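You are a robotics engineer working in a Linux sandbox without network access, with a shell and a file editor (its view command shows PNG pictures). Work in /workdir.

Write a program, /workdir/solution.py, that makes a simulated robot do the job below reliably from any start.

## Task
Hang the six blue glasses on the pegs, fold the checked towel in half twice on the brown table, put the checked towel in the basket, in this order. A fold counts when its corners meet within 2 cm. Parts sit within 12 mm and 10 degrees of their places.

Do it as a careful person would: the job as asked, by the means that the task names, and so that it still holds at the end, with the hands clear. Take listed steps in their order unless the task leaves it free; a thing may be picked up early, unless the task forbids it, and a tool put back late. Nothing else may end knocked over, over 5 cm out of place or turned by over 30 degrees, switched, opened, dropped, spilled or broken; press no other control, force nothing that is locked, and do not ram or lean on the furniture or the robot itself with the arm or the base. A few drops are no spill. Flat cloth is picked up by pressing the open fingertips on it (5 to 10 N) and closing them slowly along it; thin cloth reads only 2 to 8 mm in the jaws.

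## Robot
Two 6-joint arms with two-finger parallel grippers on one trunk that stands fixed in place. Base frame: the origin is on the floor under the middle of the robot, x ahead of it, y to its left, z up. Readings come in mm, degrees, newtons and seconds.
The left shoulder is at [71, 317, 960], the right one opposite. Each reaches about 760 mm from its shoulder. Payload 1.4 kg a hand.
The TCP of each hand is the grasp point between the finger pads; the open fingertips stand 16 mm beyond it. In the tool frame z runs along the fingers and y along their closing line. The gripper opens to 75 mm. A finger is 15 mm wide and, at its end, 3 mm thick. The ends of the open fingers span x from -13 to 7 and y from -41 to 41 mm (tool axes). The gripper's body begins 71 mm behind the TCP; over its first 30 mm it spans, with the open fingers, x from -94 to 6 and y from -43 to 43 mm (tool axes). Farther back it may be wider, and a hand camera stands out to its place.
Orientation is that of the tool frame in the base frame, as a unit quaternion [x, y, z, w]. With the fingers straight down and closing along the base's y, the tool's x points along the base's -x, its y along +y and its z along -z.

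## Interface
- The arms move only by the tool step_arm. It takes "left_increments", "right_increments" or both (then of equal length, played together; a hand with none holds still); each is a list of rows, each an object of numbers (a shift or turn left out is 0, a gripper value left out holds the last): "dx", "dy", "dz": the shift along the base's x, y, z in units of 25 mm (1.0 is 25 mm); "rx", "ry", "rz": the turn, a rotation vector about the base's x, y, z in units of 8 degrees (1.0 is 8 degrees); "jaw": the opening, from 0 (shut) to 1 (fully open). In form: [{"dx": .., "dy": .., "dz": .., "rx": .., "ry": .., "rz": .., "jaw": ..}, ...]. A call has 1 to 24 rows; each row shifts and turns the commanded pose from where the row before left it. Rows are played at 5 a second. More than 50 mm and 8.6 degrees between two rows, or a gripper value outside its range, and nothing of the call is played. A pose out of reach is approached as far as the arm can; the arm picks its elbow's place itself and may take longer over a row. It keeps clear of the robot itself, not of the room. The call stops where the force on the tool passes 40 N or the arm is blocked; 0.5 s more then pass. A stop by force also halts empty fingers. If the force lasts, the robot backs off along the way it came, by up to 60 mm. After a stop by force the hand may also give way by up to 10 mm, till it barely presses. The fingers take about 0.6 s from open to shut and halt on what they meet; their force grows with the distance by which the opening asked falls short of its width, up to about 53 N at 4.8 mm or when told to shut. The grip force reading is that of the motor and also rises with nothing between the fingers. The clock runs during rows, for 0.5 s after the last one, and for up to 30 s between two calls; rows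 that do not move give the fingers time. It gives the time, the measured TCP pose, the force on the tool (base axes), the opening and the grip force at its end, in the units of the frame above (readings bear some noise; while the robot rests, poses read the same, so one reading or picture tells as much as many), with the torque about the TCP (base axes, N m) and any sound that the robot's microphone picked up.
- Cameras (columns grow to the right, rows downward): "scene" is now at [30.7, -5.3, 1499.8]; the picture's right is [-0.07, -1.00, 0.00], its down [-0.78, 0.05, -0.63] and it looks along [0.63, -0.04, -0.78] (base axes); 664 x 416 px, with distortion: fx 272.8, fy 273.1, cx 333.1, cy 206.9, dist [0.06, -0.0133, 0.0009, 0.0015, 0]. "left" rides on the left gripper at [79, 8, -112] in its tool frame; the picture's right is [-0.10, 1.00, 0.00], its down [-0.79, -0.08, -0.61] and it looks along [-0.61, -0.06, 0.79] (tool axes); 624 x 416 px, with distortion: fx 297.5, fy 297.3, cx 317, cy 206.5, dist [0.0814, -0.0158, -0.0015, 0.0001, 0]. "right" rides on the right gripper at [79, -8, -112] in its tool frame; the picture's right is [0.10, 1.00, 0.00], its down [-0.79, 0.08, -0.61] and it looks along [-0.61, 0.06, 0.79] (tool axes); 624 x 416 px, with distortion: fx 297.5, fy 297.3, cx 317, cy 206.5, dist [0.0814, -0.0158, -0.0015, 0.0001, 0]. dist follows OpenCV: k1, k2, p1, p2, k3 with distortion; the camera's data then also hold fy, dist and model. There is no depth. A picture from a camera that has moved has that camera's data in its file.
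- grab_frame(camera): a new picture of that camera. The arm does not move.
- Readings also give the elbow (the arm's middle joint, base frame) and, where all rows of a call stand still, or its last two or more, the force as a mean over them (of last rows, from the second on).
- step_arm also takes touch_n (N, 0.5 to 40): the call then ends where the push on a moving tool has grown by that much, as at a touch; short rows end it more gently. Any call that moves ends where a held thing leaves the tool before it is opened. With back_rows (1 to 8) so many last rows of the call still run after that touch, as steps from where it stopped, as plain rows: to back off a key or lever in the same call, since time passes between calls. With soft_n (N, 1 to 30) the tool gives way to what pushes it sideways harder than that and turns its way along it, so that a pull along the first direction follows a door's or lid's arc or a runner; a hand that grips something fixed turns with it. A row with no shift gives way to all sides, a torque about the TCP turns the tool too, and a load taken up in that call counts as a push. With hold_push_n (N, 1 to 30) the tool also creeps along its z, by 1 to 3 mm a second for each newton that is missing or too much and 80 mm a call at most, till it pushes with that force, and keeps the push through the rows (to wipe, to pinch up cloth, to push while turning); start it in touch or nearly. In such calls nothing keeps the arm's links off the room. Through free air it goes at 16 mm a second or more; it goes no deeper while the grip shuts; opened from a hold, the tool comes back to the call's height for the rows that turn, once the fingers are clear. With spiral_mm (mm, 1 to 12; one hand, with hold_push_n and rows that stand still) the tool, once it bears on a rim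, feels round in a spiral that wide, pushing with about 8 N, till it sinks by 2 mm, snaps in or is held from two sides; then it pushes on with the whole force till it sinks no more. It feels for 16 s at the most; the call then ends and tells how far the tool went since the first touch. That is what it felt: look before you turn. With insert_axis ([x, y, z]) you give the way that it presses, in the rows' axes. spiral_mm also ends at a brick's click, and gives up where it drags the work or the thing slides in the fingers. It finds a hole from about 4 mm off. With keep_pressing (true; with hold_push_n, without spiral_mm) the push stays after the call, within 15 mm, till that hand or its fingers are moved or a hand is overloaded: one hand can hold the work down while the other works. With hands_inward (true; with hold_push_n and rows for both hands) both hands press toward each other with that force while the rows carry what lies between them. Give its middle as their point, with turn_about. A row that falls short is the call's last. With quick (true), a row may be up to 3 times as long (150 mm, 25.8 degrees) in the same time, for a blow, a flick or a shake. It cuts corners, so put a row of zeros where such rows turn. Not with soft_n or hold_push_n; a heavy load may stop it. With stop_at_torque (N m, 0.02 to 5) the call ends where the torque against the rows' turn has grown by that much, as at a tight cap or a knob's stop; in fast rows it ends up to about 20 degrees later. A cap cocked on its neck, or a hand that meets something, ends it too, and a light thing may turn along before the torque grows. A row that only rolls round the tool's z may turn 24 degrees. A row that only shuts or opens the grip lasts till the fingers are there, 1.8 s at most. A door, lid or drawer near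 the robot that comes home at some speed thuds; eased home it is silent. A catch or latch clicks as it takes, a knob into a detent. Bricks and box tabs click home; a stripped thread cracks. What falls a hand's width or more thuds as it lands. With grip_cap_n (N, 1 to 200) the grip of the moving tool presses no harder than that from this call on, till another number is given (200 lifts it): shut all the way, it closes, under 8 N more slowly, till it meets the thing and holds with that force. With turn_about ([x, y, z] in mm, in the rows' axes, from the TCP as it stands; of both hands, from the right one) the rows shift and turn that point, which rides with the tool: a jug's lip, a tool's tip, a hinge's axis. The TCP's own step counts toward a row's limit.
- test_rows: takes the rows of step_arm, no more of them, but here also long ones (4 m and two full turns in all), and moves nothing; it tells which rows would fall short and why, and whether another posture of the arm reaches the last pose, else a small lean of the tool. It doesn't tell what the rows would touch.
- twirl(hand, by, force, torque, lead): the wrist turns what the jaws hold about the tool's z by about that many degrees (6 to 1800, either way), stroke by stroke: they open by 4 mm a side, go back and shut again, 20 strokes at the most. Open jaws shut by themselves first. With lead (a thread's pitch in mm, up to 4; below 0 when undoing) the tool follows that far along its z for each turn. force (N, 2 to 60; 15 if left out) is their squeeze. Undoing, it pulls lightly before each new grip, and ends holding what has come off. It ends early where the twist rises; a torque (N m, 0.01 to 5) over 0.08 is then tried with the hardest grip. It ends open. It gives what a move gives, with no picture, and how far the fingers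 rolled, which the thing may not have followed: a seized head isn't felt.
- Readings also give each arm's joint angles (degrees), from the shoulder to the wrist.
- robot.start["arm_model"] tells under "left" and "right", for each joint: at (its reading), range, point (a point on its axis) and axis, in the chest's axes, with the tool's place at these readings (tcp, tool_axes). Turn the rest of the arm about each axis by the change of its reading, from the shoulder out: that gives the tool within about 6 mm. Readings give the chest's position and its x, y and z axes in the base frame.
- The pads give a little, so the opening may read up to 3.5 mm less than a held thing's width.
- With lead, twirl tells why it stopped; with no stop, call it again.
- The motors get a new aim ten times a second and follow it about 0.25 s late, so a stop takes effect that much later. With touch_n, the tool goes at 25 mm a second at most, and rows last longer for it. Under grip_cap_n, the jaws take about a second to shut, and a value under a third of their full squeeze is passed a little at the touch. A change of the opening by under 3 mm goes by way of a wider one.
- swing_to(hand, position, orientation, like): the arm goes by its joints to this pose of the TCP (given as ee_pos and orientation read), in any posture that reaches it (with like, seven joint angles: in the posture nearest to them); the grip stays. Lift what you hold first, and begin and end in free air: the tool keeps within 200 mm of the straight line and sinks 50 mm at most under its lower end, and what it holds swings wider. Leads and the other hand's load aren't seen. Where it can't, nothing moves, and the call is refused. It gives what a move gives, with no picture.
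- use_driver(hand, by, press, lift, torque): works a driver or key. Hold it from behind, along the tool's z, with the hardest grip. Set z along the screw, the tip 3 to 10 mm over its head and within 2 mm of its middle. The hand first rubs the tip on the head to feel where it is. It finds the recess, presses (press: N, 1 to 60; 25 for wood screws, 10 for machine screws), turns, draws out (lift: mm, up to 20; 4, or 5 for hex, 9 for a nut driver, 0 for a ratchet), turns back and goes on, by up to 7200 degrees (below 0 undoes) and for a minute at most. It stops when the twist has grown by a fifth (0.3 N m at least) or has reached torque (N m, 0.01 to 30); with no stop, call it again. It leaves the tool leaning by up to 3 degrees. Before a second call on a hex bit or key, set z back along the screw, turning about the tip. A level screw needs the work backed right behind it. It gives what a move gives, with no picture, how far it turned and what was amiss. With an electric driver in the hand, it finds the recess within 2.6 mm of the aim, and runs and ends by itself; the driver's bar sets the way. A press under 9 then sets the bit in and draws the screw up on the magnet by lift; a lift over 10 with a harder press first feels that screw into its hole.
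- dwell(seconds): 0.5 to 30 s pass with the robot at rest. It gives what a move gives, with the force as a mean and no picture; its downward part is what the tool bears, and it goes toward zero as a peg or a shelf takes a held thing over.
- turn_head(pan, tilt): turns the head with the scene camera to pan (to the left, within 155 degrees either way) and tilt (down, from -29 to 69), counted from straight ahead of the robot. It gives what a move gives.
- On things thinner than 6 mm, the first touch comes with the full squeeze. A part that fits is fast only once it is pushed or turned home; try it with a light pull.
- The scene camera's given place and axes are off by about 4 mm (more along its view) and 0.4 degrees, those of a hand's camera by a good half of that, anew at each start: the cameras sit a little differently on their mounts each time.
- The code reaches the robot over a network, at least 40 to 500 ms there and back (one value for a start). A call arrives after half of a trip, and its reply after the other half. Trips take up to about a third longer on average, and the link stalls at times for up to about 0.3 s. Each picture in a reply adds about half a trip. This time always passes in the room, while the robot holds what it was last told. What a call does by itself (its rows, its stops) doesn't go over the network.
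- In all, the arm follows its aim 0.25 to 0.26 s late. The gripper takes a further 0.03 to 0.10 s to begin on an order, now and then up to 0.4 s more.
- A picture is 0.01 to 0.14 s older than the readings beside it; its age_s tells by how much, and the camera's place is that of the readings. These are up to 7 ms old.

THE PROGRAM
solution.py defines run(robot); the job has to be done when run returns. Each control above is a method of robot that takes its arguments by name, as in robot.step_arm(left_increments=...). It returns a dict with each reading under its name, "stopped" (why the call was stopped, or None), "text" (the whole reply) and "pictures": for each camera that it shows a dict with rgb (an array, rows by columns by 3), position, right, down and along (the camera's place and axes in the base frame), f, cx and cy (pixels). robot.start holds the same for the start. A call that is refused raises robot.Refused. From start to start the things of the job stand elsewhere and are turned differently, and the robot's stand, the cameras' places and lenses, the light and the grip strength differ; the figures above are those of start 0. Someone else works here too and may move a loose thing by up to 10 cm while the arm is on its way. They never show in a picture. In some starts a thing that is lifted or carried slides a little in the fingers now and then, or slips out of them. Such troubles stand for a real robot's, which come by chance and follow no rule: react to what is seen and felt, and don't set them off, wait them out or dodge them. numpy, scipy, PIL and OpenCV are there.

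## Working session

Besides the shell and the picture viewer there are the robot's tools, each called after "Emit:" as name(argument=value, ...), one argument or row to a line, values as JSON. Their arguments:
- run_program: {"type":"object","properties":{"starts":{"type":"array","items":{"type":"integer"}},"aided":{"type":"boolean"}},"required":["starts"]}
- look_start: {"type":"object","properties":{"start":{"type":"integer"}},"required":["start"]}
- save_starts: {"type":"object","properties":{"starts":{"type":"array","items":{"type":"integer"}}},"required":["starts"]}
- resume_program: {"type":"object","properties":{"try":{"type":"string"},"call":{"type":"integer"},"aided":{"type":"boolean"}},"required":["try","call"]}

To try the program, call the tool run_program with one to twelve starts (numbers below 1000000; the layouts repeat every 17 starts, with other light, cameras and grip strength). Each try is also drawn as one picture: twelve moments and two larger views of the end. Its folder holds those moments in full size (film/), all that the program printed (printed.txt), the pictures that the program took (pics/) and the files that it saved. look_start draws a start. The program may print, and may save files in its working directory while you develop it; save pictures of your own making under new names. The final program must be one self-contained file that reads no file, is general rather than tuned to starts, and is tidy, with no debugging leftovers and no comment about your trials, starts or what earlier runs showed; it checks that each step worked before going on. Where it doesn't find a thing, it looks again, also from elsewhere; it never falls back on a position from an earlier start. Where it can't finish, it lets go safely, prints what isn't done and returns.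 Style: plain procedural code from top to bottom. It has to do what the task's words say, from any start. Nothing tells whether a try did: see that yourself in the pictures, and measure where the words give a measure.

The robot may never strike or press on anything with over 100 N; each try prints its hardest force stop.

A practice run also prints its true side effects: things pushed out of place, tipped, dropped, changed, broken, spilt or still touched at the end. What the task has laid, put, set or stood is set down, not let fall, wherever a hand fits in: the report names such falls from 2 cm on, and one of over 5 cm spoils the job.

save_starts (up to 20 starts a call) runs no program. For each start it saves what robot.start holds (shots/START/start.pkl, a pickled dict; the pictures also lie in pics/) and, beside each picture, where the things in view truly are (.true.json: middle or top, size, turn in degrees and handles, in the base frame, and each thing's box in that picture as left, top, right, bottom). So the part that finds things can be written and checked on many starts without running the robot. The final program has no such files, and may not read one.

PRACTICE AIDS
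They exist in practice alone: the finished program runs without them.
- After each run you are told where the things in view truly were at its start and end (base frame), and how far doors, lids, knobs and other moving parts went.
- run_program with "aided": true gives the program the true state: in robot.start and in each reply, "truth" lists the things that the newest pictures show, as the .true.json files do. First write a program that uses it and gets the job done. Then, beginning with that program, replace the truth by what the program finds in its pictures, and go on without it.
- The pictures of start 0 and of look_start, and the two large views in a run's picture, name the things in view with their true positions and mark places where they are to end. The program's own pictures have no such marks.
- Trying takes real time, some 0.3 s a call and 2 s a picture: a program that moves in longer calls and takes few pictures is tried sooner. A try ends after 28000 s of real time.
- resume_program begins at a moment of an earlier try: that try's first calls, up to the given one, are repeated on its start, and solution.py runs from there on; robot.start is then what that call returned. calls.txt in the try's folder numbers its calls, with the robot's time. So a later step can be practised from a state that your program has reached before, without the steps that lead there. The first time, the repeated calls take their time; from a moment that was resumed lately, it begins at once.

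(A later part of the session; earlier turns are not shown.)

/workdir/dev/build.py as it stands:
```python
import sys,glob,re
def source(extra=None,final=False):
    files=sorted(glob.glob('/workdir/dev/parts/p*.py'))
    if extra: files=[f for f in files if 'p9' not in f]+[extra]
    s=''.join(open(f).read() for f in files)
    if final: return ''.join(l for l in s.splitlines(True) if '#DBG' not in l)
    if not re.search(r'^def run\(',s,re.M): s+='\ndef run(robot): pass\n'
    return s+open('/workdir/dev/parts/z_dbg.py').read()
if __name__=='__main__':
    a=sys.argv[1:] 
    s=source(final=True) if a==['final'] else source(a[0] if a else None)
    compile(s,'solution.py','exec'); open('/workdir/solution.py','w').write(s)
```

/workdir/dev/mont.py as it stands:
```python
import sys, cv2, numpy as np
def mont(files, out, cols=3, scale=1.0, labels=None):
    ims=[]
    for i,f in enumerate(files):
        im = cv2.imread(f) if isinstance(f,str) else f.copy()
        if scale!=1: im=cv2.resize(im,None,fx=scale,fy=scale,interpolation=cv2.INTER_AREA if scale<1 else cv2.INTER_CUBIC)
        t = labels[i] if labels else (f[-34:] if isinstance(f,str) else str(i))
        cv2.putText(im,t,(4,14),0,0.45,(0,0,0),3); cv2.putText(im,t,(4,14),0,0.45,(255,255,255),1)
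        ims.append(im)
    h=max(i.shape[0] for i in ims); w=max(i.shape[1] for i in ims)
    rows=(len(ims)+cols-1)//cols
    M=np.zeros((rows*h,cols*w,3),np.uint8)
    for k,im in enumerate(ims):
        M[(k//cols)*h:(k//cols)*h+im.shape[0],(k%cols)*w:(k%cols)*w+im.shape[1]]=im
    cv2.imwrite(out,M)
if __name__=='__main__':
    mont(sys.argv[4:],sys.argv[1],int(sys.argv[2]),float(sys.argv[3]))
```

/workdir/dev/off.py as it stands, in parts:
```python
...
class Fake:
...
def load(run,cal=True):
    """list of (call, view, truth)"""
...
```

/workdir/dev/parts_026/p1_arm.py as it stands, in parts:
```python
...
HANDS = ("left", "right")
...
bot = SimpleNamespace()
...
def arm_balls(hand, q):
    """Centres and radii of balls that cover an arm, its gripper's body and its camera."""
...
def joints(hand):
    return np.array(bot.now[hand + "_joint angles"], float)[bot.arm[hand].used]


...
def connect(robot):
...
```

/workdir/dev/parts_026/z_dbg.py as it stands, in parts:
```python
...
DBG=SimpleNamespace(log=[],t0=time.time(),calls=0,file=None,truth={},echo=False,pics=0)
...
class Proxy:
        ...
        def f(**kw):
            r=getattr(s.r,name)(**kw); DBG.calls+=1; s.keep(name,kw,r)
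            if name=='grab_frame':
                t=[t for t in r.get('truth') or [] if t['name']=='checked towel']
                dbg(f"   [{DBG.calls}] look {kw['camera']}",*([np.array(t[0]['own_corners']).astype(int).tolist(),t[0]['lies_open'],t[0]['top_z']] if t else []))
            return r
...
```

View /workdir/dev/m1.png

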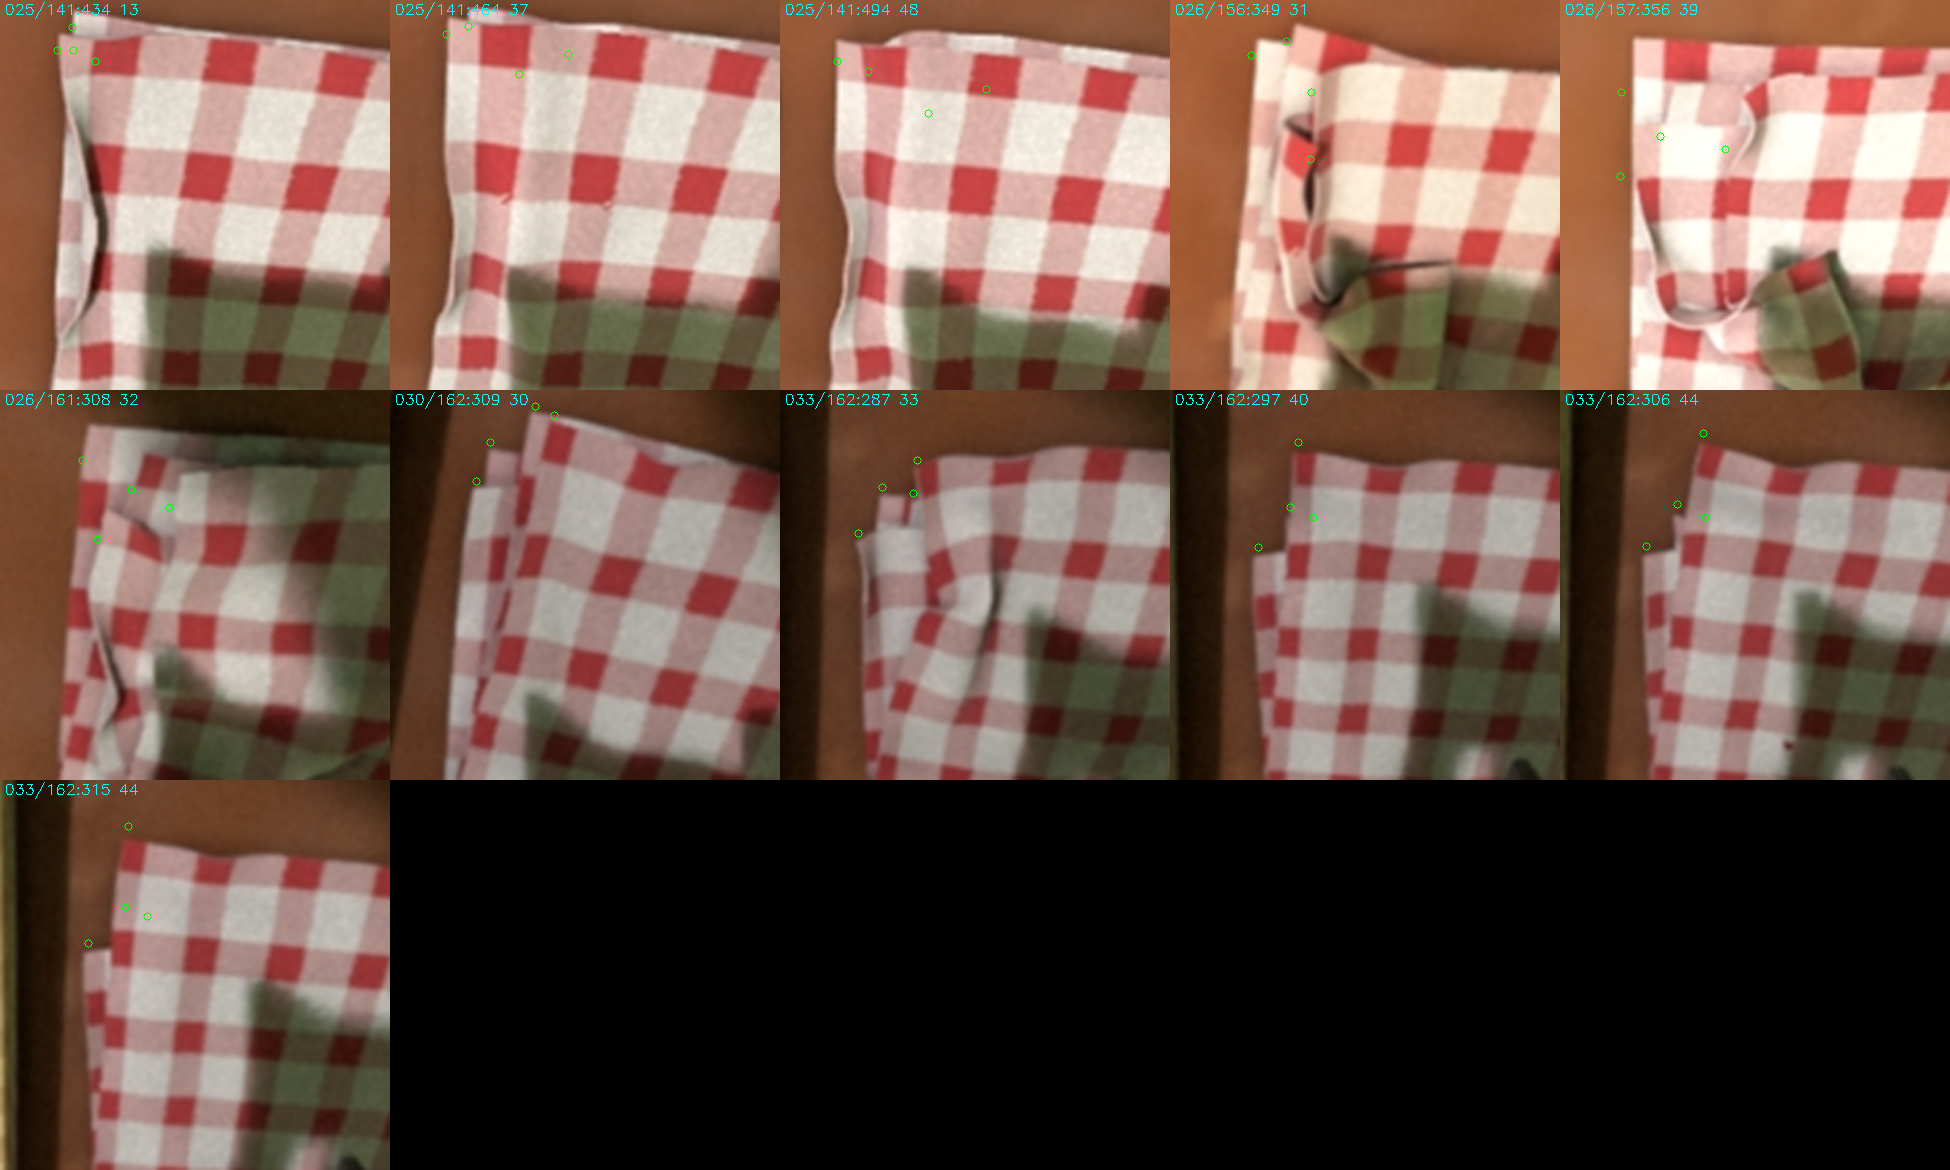

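```bash
cd /workdir/runs; for d in 025_* 026_*; do echo "== $d"; grep -h -E '^ENDS' $d/log.txt | cut -c1-170 | head -9; done 2>/dev/null | head -150
```

```text
== 025_start137
== 025_start138
== 025_start139
== 025_start140
== 025_start141
== 025_start142
== 025_start143
== 025_start144
== 025_start145
== 025_start146
== 025_start147
== 025_start148
== 026_start149
== 026_start150
ENDS {'left': np.float64(3.4), 'right': np.float64(5.4)} {'left': [[15, 3]], 'right': [[14, 1]]}
ENDS {'left': np.float64(4.7), 'right': np.float64(10.8)} {'left': [[16, 13], [19, -2]], 'right': [[35, -4], [7, 8]]}
ENDS {'left': np.float64(5.1), 'right': np.float64(5.0)} {'left': [[15, 9], [19, -1]], 'right': [[27, 1], [9, 5]]}
ENDS {'left': np.float64(4.2), 'right': np.float64(5.4)} {'left': [[19, 5], [19, -4]], 'right': [[26, 0], [8, 5]]}
ENDS {'left': np.float64(3.3), 'right': np.float64(5.4)} {'left': [[21, 3], [18, -3]], 'right': [[25, -1], [8, 5]]}
ENDS {'right': np.float64(0.5)} {'right': [[19, 1], [9, 0]]}
ENDS {'right': np.float64(0.8)} {'right': [[23, -12], [29, -15], [36, 2], [13, -13]]}
ENDS {'right': np.float64(3.5)} {'right': []}
== 026_start151
ENDS {'left': np.float64(9.1), 'right': np.float64(1.3)} {'left': [[7, 15]], 'right': [[12, -4]]}
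ENDS {'left': np.float64(10.3), 'right': np.float64(1.4)} {'left': [[16, 11]], 'right': [[10, -5]]}
ENDS {'left': np.float64(11.4), 'right': np.float64(0.5)} {'left': [[20, 10]], 'right': [[10, -3]]}
ENDS {'left': np.float64(2.8), 'right': np.float64(14.5)} {'left': [[6, 3]], 'right': [[5, 19]]}
ENDS {'left': np.float64(3.0), 'right': np.float64(6.4)} {'left': [[6, 4]], 'right': [[3, 11]]}
ENDS {'left': np.float64(8.8), 'right': np.float64(8.0)} {'left': [[5, 12], [33, -1]], 'right': [[18, -4], [8, 12]]}
ENDS {'left': np.float64(7.1), 'right': np.float64(2.7)} {'left': [[11, 6], [23, 1]], 'right': [[12, 0], [9, 5]]}
ENDS {'left': np.float64(4.7), 'right': np.float64(2.7)} {'left': [[7, 5], [22, 2]], 'right': [[10, 0], [9, 6]]}
ENDS {'right': np.float64(28.0)} {'right': [[45, -9], [6, 30]]}
== 026_start152
ENDS {'left': np.float64(3.1), 'right': np.float64(5.3)} {'left': [[-5, 4]], 'right': [[-7, 10]]}
ENDS {'left': np.float64(0.4), 'right': np.float64(4.7)} {'left': [[14, 13], [-11, 1]], 'right': [[-6, 6], [-13, 12]]}
== 026_start153
== 026_start154
== 026_start155
ENDS {'left': np.float64(2.8), 'right': np.float64(12.9)} {'left': [[4, 4]], 'right': [[19, 11]]}
ENDS {'left': np.float64(1.5), 'right': np.float64(12.0)} {'left': [[5, 2]], 'right': [[20, 12]]}
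ENDS {'left': np.float64(1.3), 'right': np.float64(12.9)} {'left': [[6, 2]], 'right': [[20, 13]]}
ENDS {'left': np.float64(4.5), 'right': np.float64(2.9)} {'left': [[10, 0]], 'right': [[11, -4]]}
ENDS {'left': np.float64(1.0), 'right': np.float64(11.6)} {'left': [[6, 0], [33, 7]], 'right': [[22, 9], [33, -3]]}
ENDS {'left': np.float64(3.1), 'right': np.float64(11.0)} {'left': [[8, 0], [24, 9]], 'right': [[23, 10], [29, 3]]}
ENDS {'left': np.float64(2.8), 'right': np.float64(9.5)} {'left': [[7, 1], [23, 9]], 'right': [[21, 7], [27, 2]]}
ENDS {'right': np.float64(9.3)} {'right': [[19, 4], [18, 4]]}
ENDS {'right': np.float64(4.6)} {'right': [[4, 24], [11, 3], [10, 3], [28, 8]]}
== 026_start156
ENDS {'left': np.float64(11.3), 'right': np.float64(2.3)} {'left': [[13, 4]], 'right': [[7, -3]]}
ENDS {'left': np.float64(12.4), 'right': np.float64(3.9)} {'left': [[18, 8]], 'right': [[7, -2]]}
ENDS {'left': np.float64(12.2), 'right': np.float64(3.2)} {'left': [[19, 2]], 'right': [[8, -3]]}
ENDS {'left': np.float64(12.0), 'right': np.float64(1.4)} {'left': [[22, 18]], 'right': [[4, 0]]}
ENDS {'left': np.float64(1.2), 'right': np.float64(1.8)} {'left': [[10, 4]], 'right': [[2, 2]]}
ENDS {'left': np.float64(5.4), 'right': np.float64(2.6)} {'left': [[34, 2], [9, 9]], 'right': [[13, -1], [8, -6]]}
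ENDS {'left': np.float64(1.6), 'right': np.float64(1.9)} {'left': [[23, 6], [9, 7]], 'right': [[6, -2], [6, -3]]}
ENDS {'right': np.float64(3.7)} {'right': [[3, 8], [10, -4]]}
ENDS {'right': np.float64(4.0)} {'right': [[0, 14], [28, 23], [11, 22], [5, 3]]}
== 026_start157
ENDS {'left': np.float64(11.0), 'right': np.float64(1.7)} {'left': [[23, 7]], 'right': [[14, -1]]}
ENDS {'left': np.float64(9.4), 'right': np.float64(1.7)} {'left': [[24, 4]], 'right': [[14, 2]]}
ENDS {'left': np.float64(7.9), 'right': np.float64(2.1)} {'left': [[21, 3]], 'right': [[14, 0]]}
ENDS {'left': np.float64(0.4), 'right': np.float64(2.2)} {'left': [[13, -1]], 'right': [[16, 0]]}
ENDS {'left': np.float64(7.8), 'right': np.float64(0.1)} {'left': [[22, 4], [37, -2]], 'right': [[15, -3], [42, 0]]}
ENDS {'left': np.float64(9.6), 'right': np.float64(3.6)} {'left': [[25, 4], [28, 8]], 'right': [[16, 1], [31, 6]]}
ENDS {'left': np.float64(6.8), 'right': np.float64(1.1)} {'left': [[21, 3], [29, 2]], 'right': [[15, 1], [30, 5]]}
ENDS {'right': np.float64(3.0)} {'right': [[18, -7], [30, 7]]}
ENDS {'right': np.float64(0.7)} {'right': [[14, -4], [29, 32], [38, -5], [25, 9]]}
== 026_start158
ENDS {'left': np.float64(0.8), 'right': np.float64(0.8)} {'left': [[4, -2]], 'right': [[6, -2]]}
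ENDS {'left': np.float64(7.9), 'right': np.float64(1.4)} {'left': [[30, -2], [9, 3]], 'right': [[34, 1], [7, 0]]}
ENDS {'left': np.float64(6.7), 'right': np.float64(2.1)} {'left': [[19, 3], [11, 3]], 'right': [[18, 2], [7, 0]]}
ENDS {'left': np.float64(6.4), 'right': np.float64(2.0)} {'left': [[19, 4], [10, 3]], 'right': [[18, 2], [7, 0]]}
ENDS {'left': np.float64(10.3), 'right': np.float64(1.0)} {'left': [[11, 5]], 'right': [[6, -1]]}
ENDS {'left': np.float64(10.7), 'right': np.float64(0.8)} {'left': [[15, 8]], 'right': [[6, 0]]}
ENDS {'left': np.float64(10.8), 'right': np.float64(1.0)} {'left': [[15, 9]], 'right': [[6, -1]]}
ENDS {'left': np.float64(0.6), 'right': np.float64(1.1)} {'left': [[4, -4]], 'right': [[4, 2]]}
ENDS {'left': np.float64(11.3), 'right': np.float64(0.4)} {'left': [[30, -3], [13, 8]], 'right': [[29, 0], [4, 0]]}
== 026_start161
ENDS {'left': np.float64(2.7), 'right': np.float64(3.4)} {'left': [[7, 2]], 'right': [[12, 0]]}
ENDS {'left': np.float64(3.3), 'right': np.float64(2.7)} {'left': [[21, -2], [2, 6]], 'right': [[39, 2], [12, 0]]}
ENDS {'left': np.float64(3.9), 'right': np.float64(4.7)} {'left': [[27, 3], [12, 3]], 'right': [[25, 8], [15, 1]]}
ENDS {'right': np.float64(6.9)} {'right': [[21, 16], [18, -4]]}
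ENDS {'right': np.float64(2.5)} {'right': [[33, 8], [16, 18], [11, 1], [21, 31]]}
ENDS {'left': np.float64(2.0), 'right': np.float64(4.0)} {'left': [[10, 0]], 'right': [[14, 0]]}
ENDS {'left': np.float64(2.2), 'right': np.float64(9.1)} {'left': [[10, 0], [36, 1]], 'right': [[17, 6], [39, 4]]}
== 026_start162
ENDS {'left': np.float64(1.0), 'right': np.float64(5.5)} {'left': [[-2, 2]], 'right': [[7, -4]]}
ENDS {'left': np.float64(2.5), 'right': np.float64(2.0)} {'left': [[-1, 4], [19, 2]], 'right': [[-2, 2], [23, 5]]}
ENDS {'left': np.float64(1.2), 'right': np.float64(4.5)} {'left': [[-2, 3], [7, 5]], 'right': [[-3, 5], [12, 2]]}
ENDS {'right': np.float64(2.5)} {'right': [[-1, 2], [12, 4]]}
ENDS {'right': np.float64(7.1)} {'right': [[-5, 10], [4, 42], [22, 17], [9, 11]]}
```

```bash
cd /workdir/runs; python3 - <<'E'
import re,glob,numpy as np,ast
rows=[]
for d in sorted(glob.glob('026_*')):
    sw=None
    for l in open(d+'/log.txt'):
        if l.startswith('VARIANT final sweep'): sw=int(l.split()[-1])
        elif l.startswith('SCORE state0') and sw is not None and 'rel' in l:
            c=np.array(ast.literal_eval(l.split('rel ')[1].split(' open')[0]))[:,:2]
            o=np.argsort(c[:,0]); n=sorted(c[o[:2]],key=lambda p:-p[1]); f=sorted(c[o[2:]],key=lambda p:-p[1])
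            D=lambda a,b:int(np.linalg.norm(a-b))
            rows.append((sw,d[9:],'near',D(*n),'far',D(*f),'left',D(n[0],f[0]),'right',D(n[1],f[1]))); sw=None
for r in sorted(rows):
    if r[3]>300 and r[5]>300: print(*r)
E
grep -h -B12 'fell short' 026_*/log.txt | grep -E 'out of reach|NEAR|held moves|lift:|TRY' | cut -c1-260 | head -20
```

```text
0 151 near 345 far 352 left 224 right 183
0 155 near 349 far 321 left 140 right 196
0 155 near 357 far 365 left 189 right 189
0 156 near 360 far 360 left 209 right 187
0 158 near 365 far 361 left 232 right 209
0 158 near 368 far 336 left 100 right 66
0 158 near 368 far 373 left 188 right 203
50 150 near 369 far 369 left 206 right 197
50 155 near 374 far 358 left 185 right 228
50 156 near 374 far 308 left 220 right 234
50 156 near 375 far 371 left 217 right 214
50 157 near 370 far 371 left 208 right 216
50 157 near 377 far 372 left 196 right 220
50 158 near 367 far 365 left 189 right 207
50 158 near 368 far 364 left 230 right 213
50 158 near 370 far 369 left 267 right 277
50 158 near 376 far 362 left 233 right 219
50 158 near 378 far 368 left 219 right 221
50 161 near 373 far 321 left 175 right 245
lift: span 263.4 swing -78.92 twists [-90. -89.] kept 0.5 lean 0
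held moves [-10.3 -55.   12. ]
lift: span 258.72 swing -77.48 twists [-90. -86.] kept 0.5 lean 0
held moves [0. 0. 0.]
   [189] t=373.2 real=878  left hand out of reach, approached as far as the arm can: row 10 (row 10: the arm would meet the other arm; short by 19.0 mm and 3.0 degrees) l:[365.  -82.3 828.9] off[10.9  7.  -4.6] rot[0.5 0.4 1.9] held[ 1.7 -2.3  2.4 -1.8 -0.9 -1
lift: span 197.19 swing -85.19 twists [-90. -90.] kept 0.5 lean 0
held moves [0. 0. 0.]
lift: span 197.23 swing -65.24 twists [-90. -83.] kept 0.5 lean 0
held moves [-27.6 -78.4  24. ]
   [262] t=543.2 real=1402  left hand out of reach, approached as far as the arm can: row 9 (row 9: the arm would meet the other arm; short by 4.0 mm and 0.0 degrees) l:[ 364.4 -128.4  835.3] off[-2.2 -1.4  1.9] rot[-0.2  0.1 -0.3] held[ 0.   1.1 -0.8  0.7  1.
lift: span 265.87 swing 76.57 twists [90. 89.] kept 1 lean 14
held moves [-12.7  55.   12. ]
lift: span 265.79 swing 76.82 twists [90. 86.] kept 1 lean 14
held moves [0. 0. 0.]
   [238] t=460.4 real=1221  right hand out of reach, approached as far as the arm can: row 14 (row 14: the arm would meet the other arm; short by 10.0 mm and 2.0 degrees) r:[335.6  83.9 832.2] off[ 6.5 -5.8 -1.2] rot[-0.1  0.2  2.9] held[ 1.5  1.5 -2.3  2.6  2
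lift: span 190.83 swing 67.53 twists [90. 86.] kept 1 lean 14
held moves [0. 0. 0.]
lift: span 190.87 swing 67.39 twists [90. 87.] kept 1 lean 14
held moves [0. 0. 0.]
   [169] t=316.6 real=773  right hand out of reach, approached as far as the arm can: row 8 (row 8: the arm would meet the other arm; short by 30.0 mm and 3.0 degrees) r:[341.4 103.3 839.8] off[ 22.7 -15.8   6.4] rot[ 1.  -0.4 -3.4] held[ 3.5  2.6 -2.5  1.8  0
```

```bash
cd /workdir/dev; cat > t_gap.py <<'E'
from off import *
import re
DBG.echo=False
for d in sorted(glob.glob('/workdir/runs/026_start*')):
    L=pickle.load(open(d+'/log.pkl','rb')); connect(Fake(L[0]['r'])); txt=open(d+'/log.txt').read()
    bad=[int(x) for x in re.findall(r'\[(\d+)\][^\n]*meet the other',txt)]
    out=[]
    for e in L:
        if e['name']!='step_arm': continue
        bot.now=e['r']
        a,b=(arm_balls(h,joints(h)) for h in HANDS)
        G=np.linalg.norm(a[:,None,:3]-b[:,:3],axis=2)-a[:,3:]-b[:,3]; i,j=np.unravel_index(G.argmin(),G.shape)
        if e['call'] in bad: print('BAD',d[-3:],e['call'],round(G.min()),i,j,'arm-arm',round(G[:24,:24].min()),'fore',round(G[:18,:18].min()),round(G[:18].min()),round(G[:,:18].min()))
        elif G.min()<32: out.append((round(G.min()),int(i),int(j)))
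    print(d[-3:],sorted(set(out))[:9])
E
python3 t_gap.py
```

```text
BAD 149 189 26 17 7 arm-arm 26 fore 26 26 26
BAD 149 191 27 17 7 arm-arm 27 fore 27 27 27
BAD 149 262 20 17 7 arm-arm 20 fore 20 20 20
BAD 149 264 19 17 7 arm-arm 19 fore 19 19 19
149 [(13, 17, 9), (15, 17, 9), (16, 17, 8), (17, 8, 17), (18, 8, 17), (18, 17, 8), (18, 17, 23), (19, 8, 17), (19, 17, 23)]
BAD 150 431 24 17 7 arm-arm 24 fore 24 24 24
150 [(1, 14, 9), (11, 16, 10), (14, 16, 10), (15, 15, 10), (15, 17, 8), (16, 15, 10), (16, 17, 10), (16, 17, 17), (17, 15, 10)]
151 [(22, 7, 17), (22, 28, 17), (24, 17, 8), (26, 17, 8), (28, 17, 5), (28, 28, 17), (31, 28, 17), (32, 28, 17)]
BAD 152 238 29 7 17 arm-arm 29 fore 29 29 29
BAD 152 240 27 7 17 arm-arm 27 fore 27 27 27
152 [(18, 8, 17), (22, 9, 17), (23, 7, 17), (23, 17, 7), (25, 8, 17), (26, 8, 17), (27, 8, 17), (28, 7, 17), (28, 9, 17)]
153 []
154 [(12, 7, 17), (14, 4, 17), (21, 8, 17), (23, 17, 17), (25, 5, 17), (25, 17, 10), (25, 24, 24), (25, 28, 17), (26, 28, 25)]
155 [(18, 17, 17)]
156 [(17, 28, 24), (18, 28, 24), (20, 17, 17), (20, 28, 24), (22, 25, 24), (22, 28, 17), (23, 28, 17), (25, 25, 24), (27, 17, 9)]
157 [(13, 17, 17), (15, 17, 17), (17, 17, 17), (17, 25, 24), (20, 17, 17), (20, 17, 28), (21, 17, 17), (21, 17, 28), (22, 25, 24)]
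BAD 158 169 29 7 17 arm-arm 29 fore 29 29 29
BAD 158 171 26 7 17 arm-arm 26 fore 26 26 26
158 [(29, 7, 17)]
161 [(17, 7, 17), (18, 17, 17), (25, 17, 7), (26, 17, 17), (27, 25, 24), (30, 8, 17), (30, 17, 8), (30, 25, 24), (31, 8, 17)]
162 [(22, 17, 28), (22, 28, 17), (23, 17, 28), (23, 28, 17), (24, 17, 17), (24, 28, 17), (25, 17, 28), (25, 28, 17), (26, 17, 17)]
```

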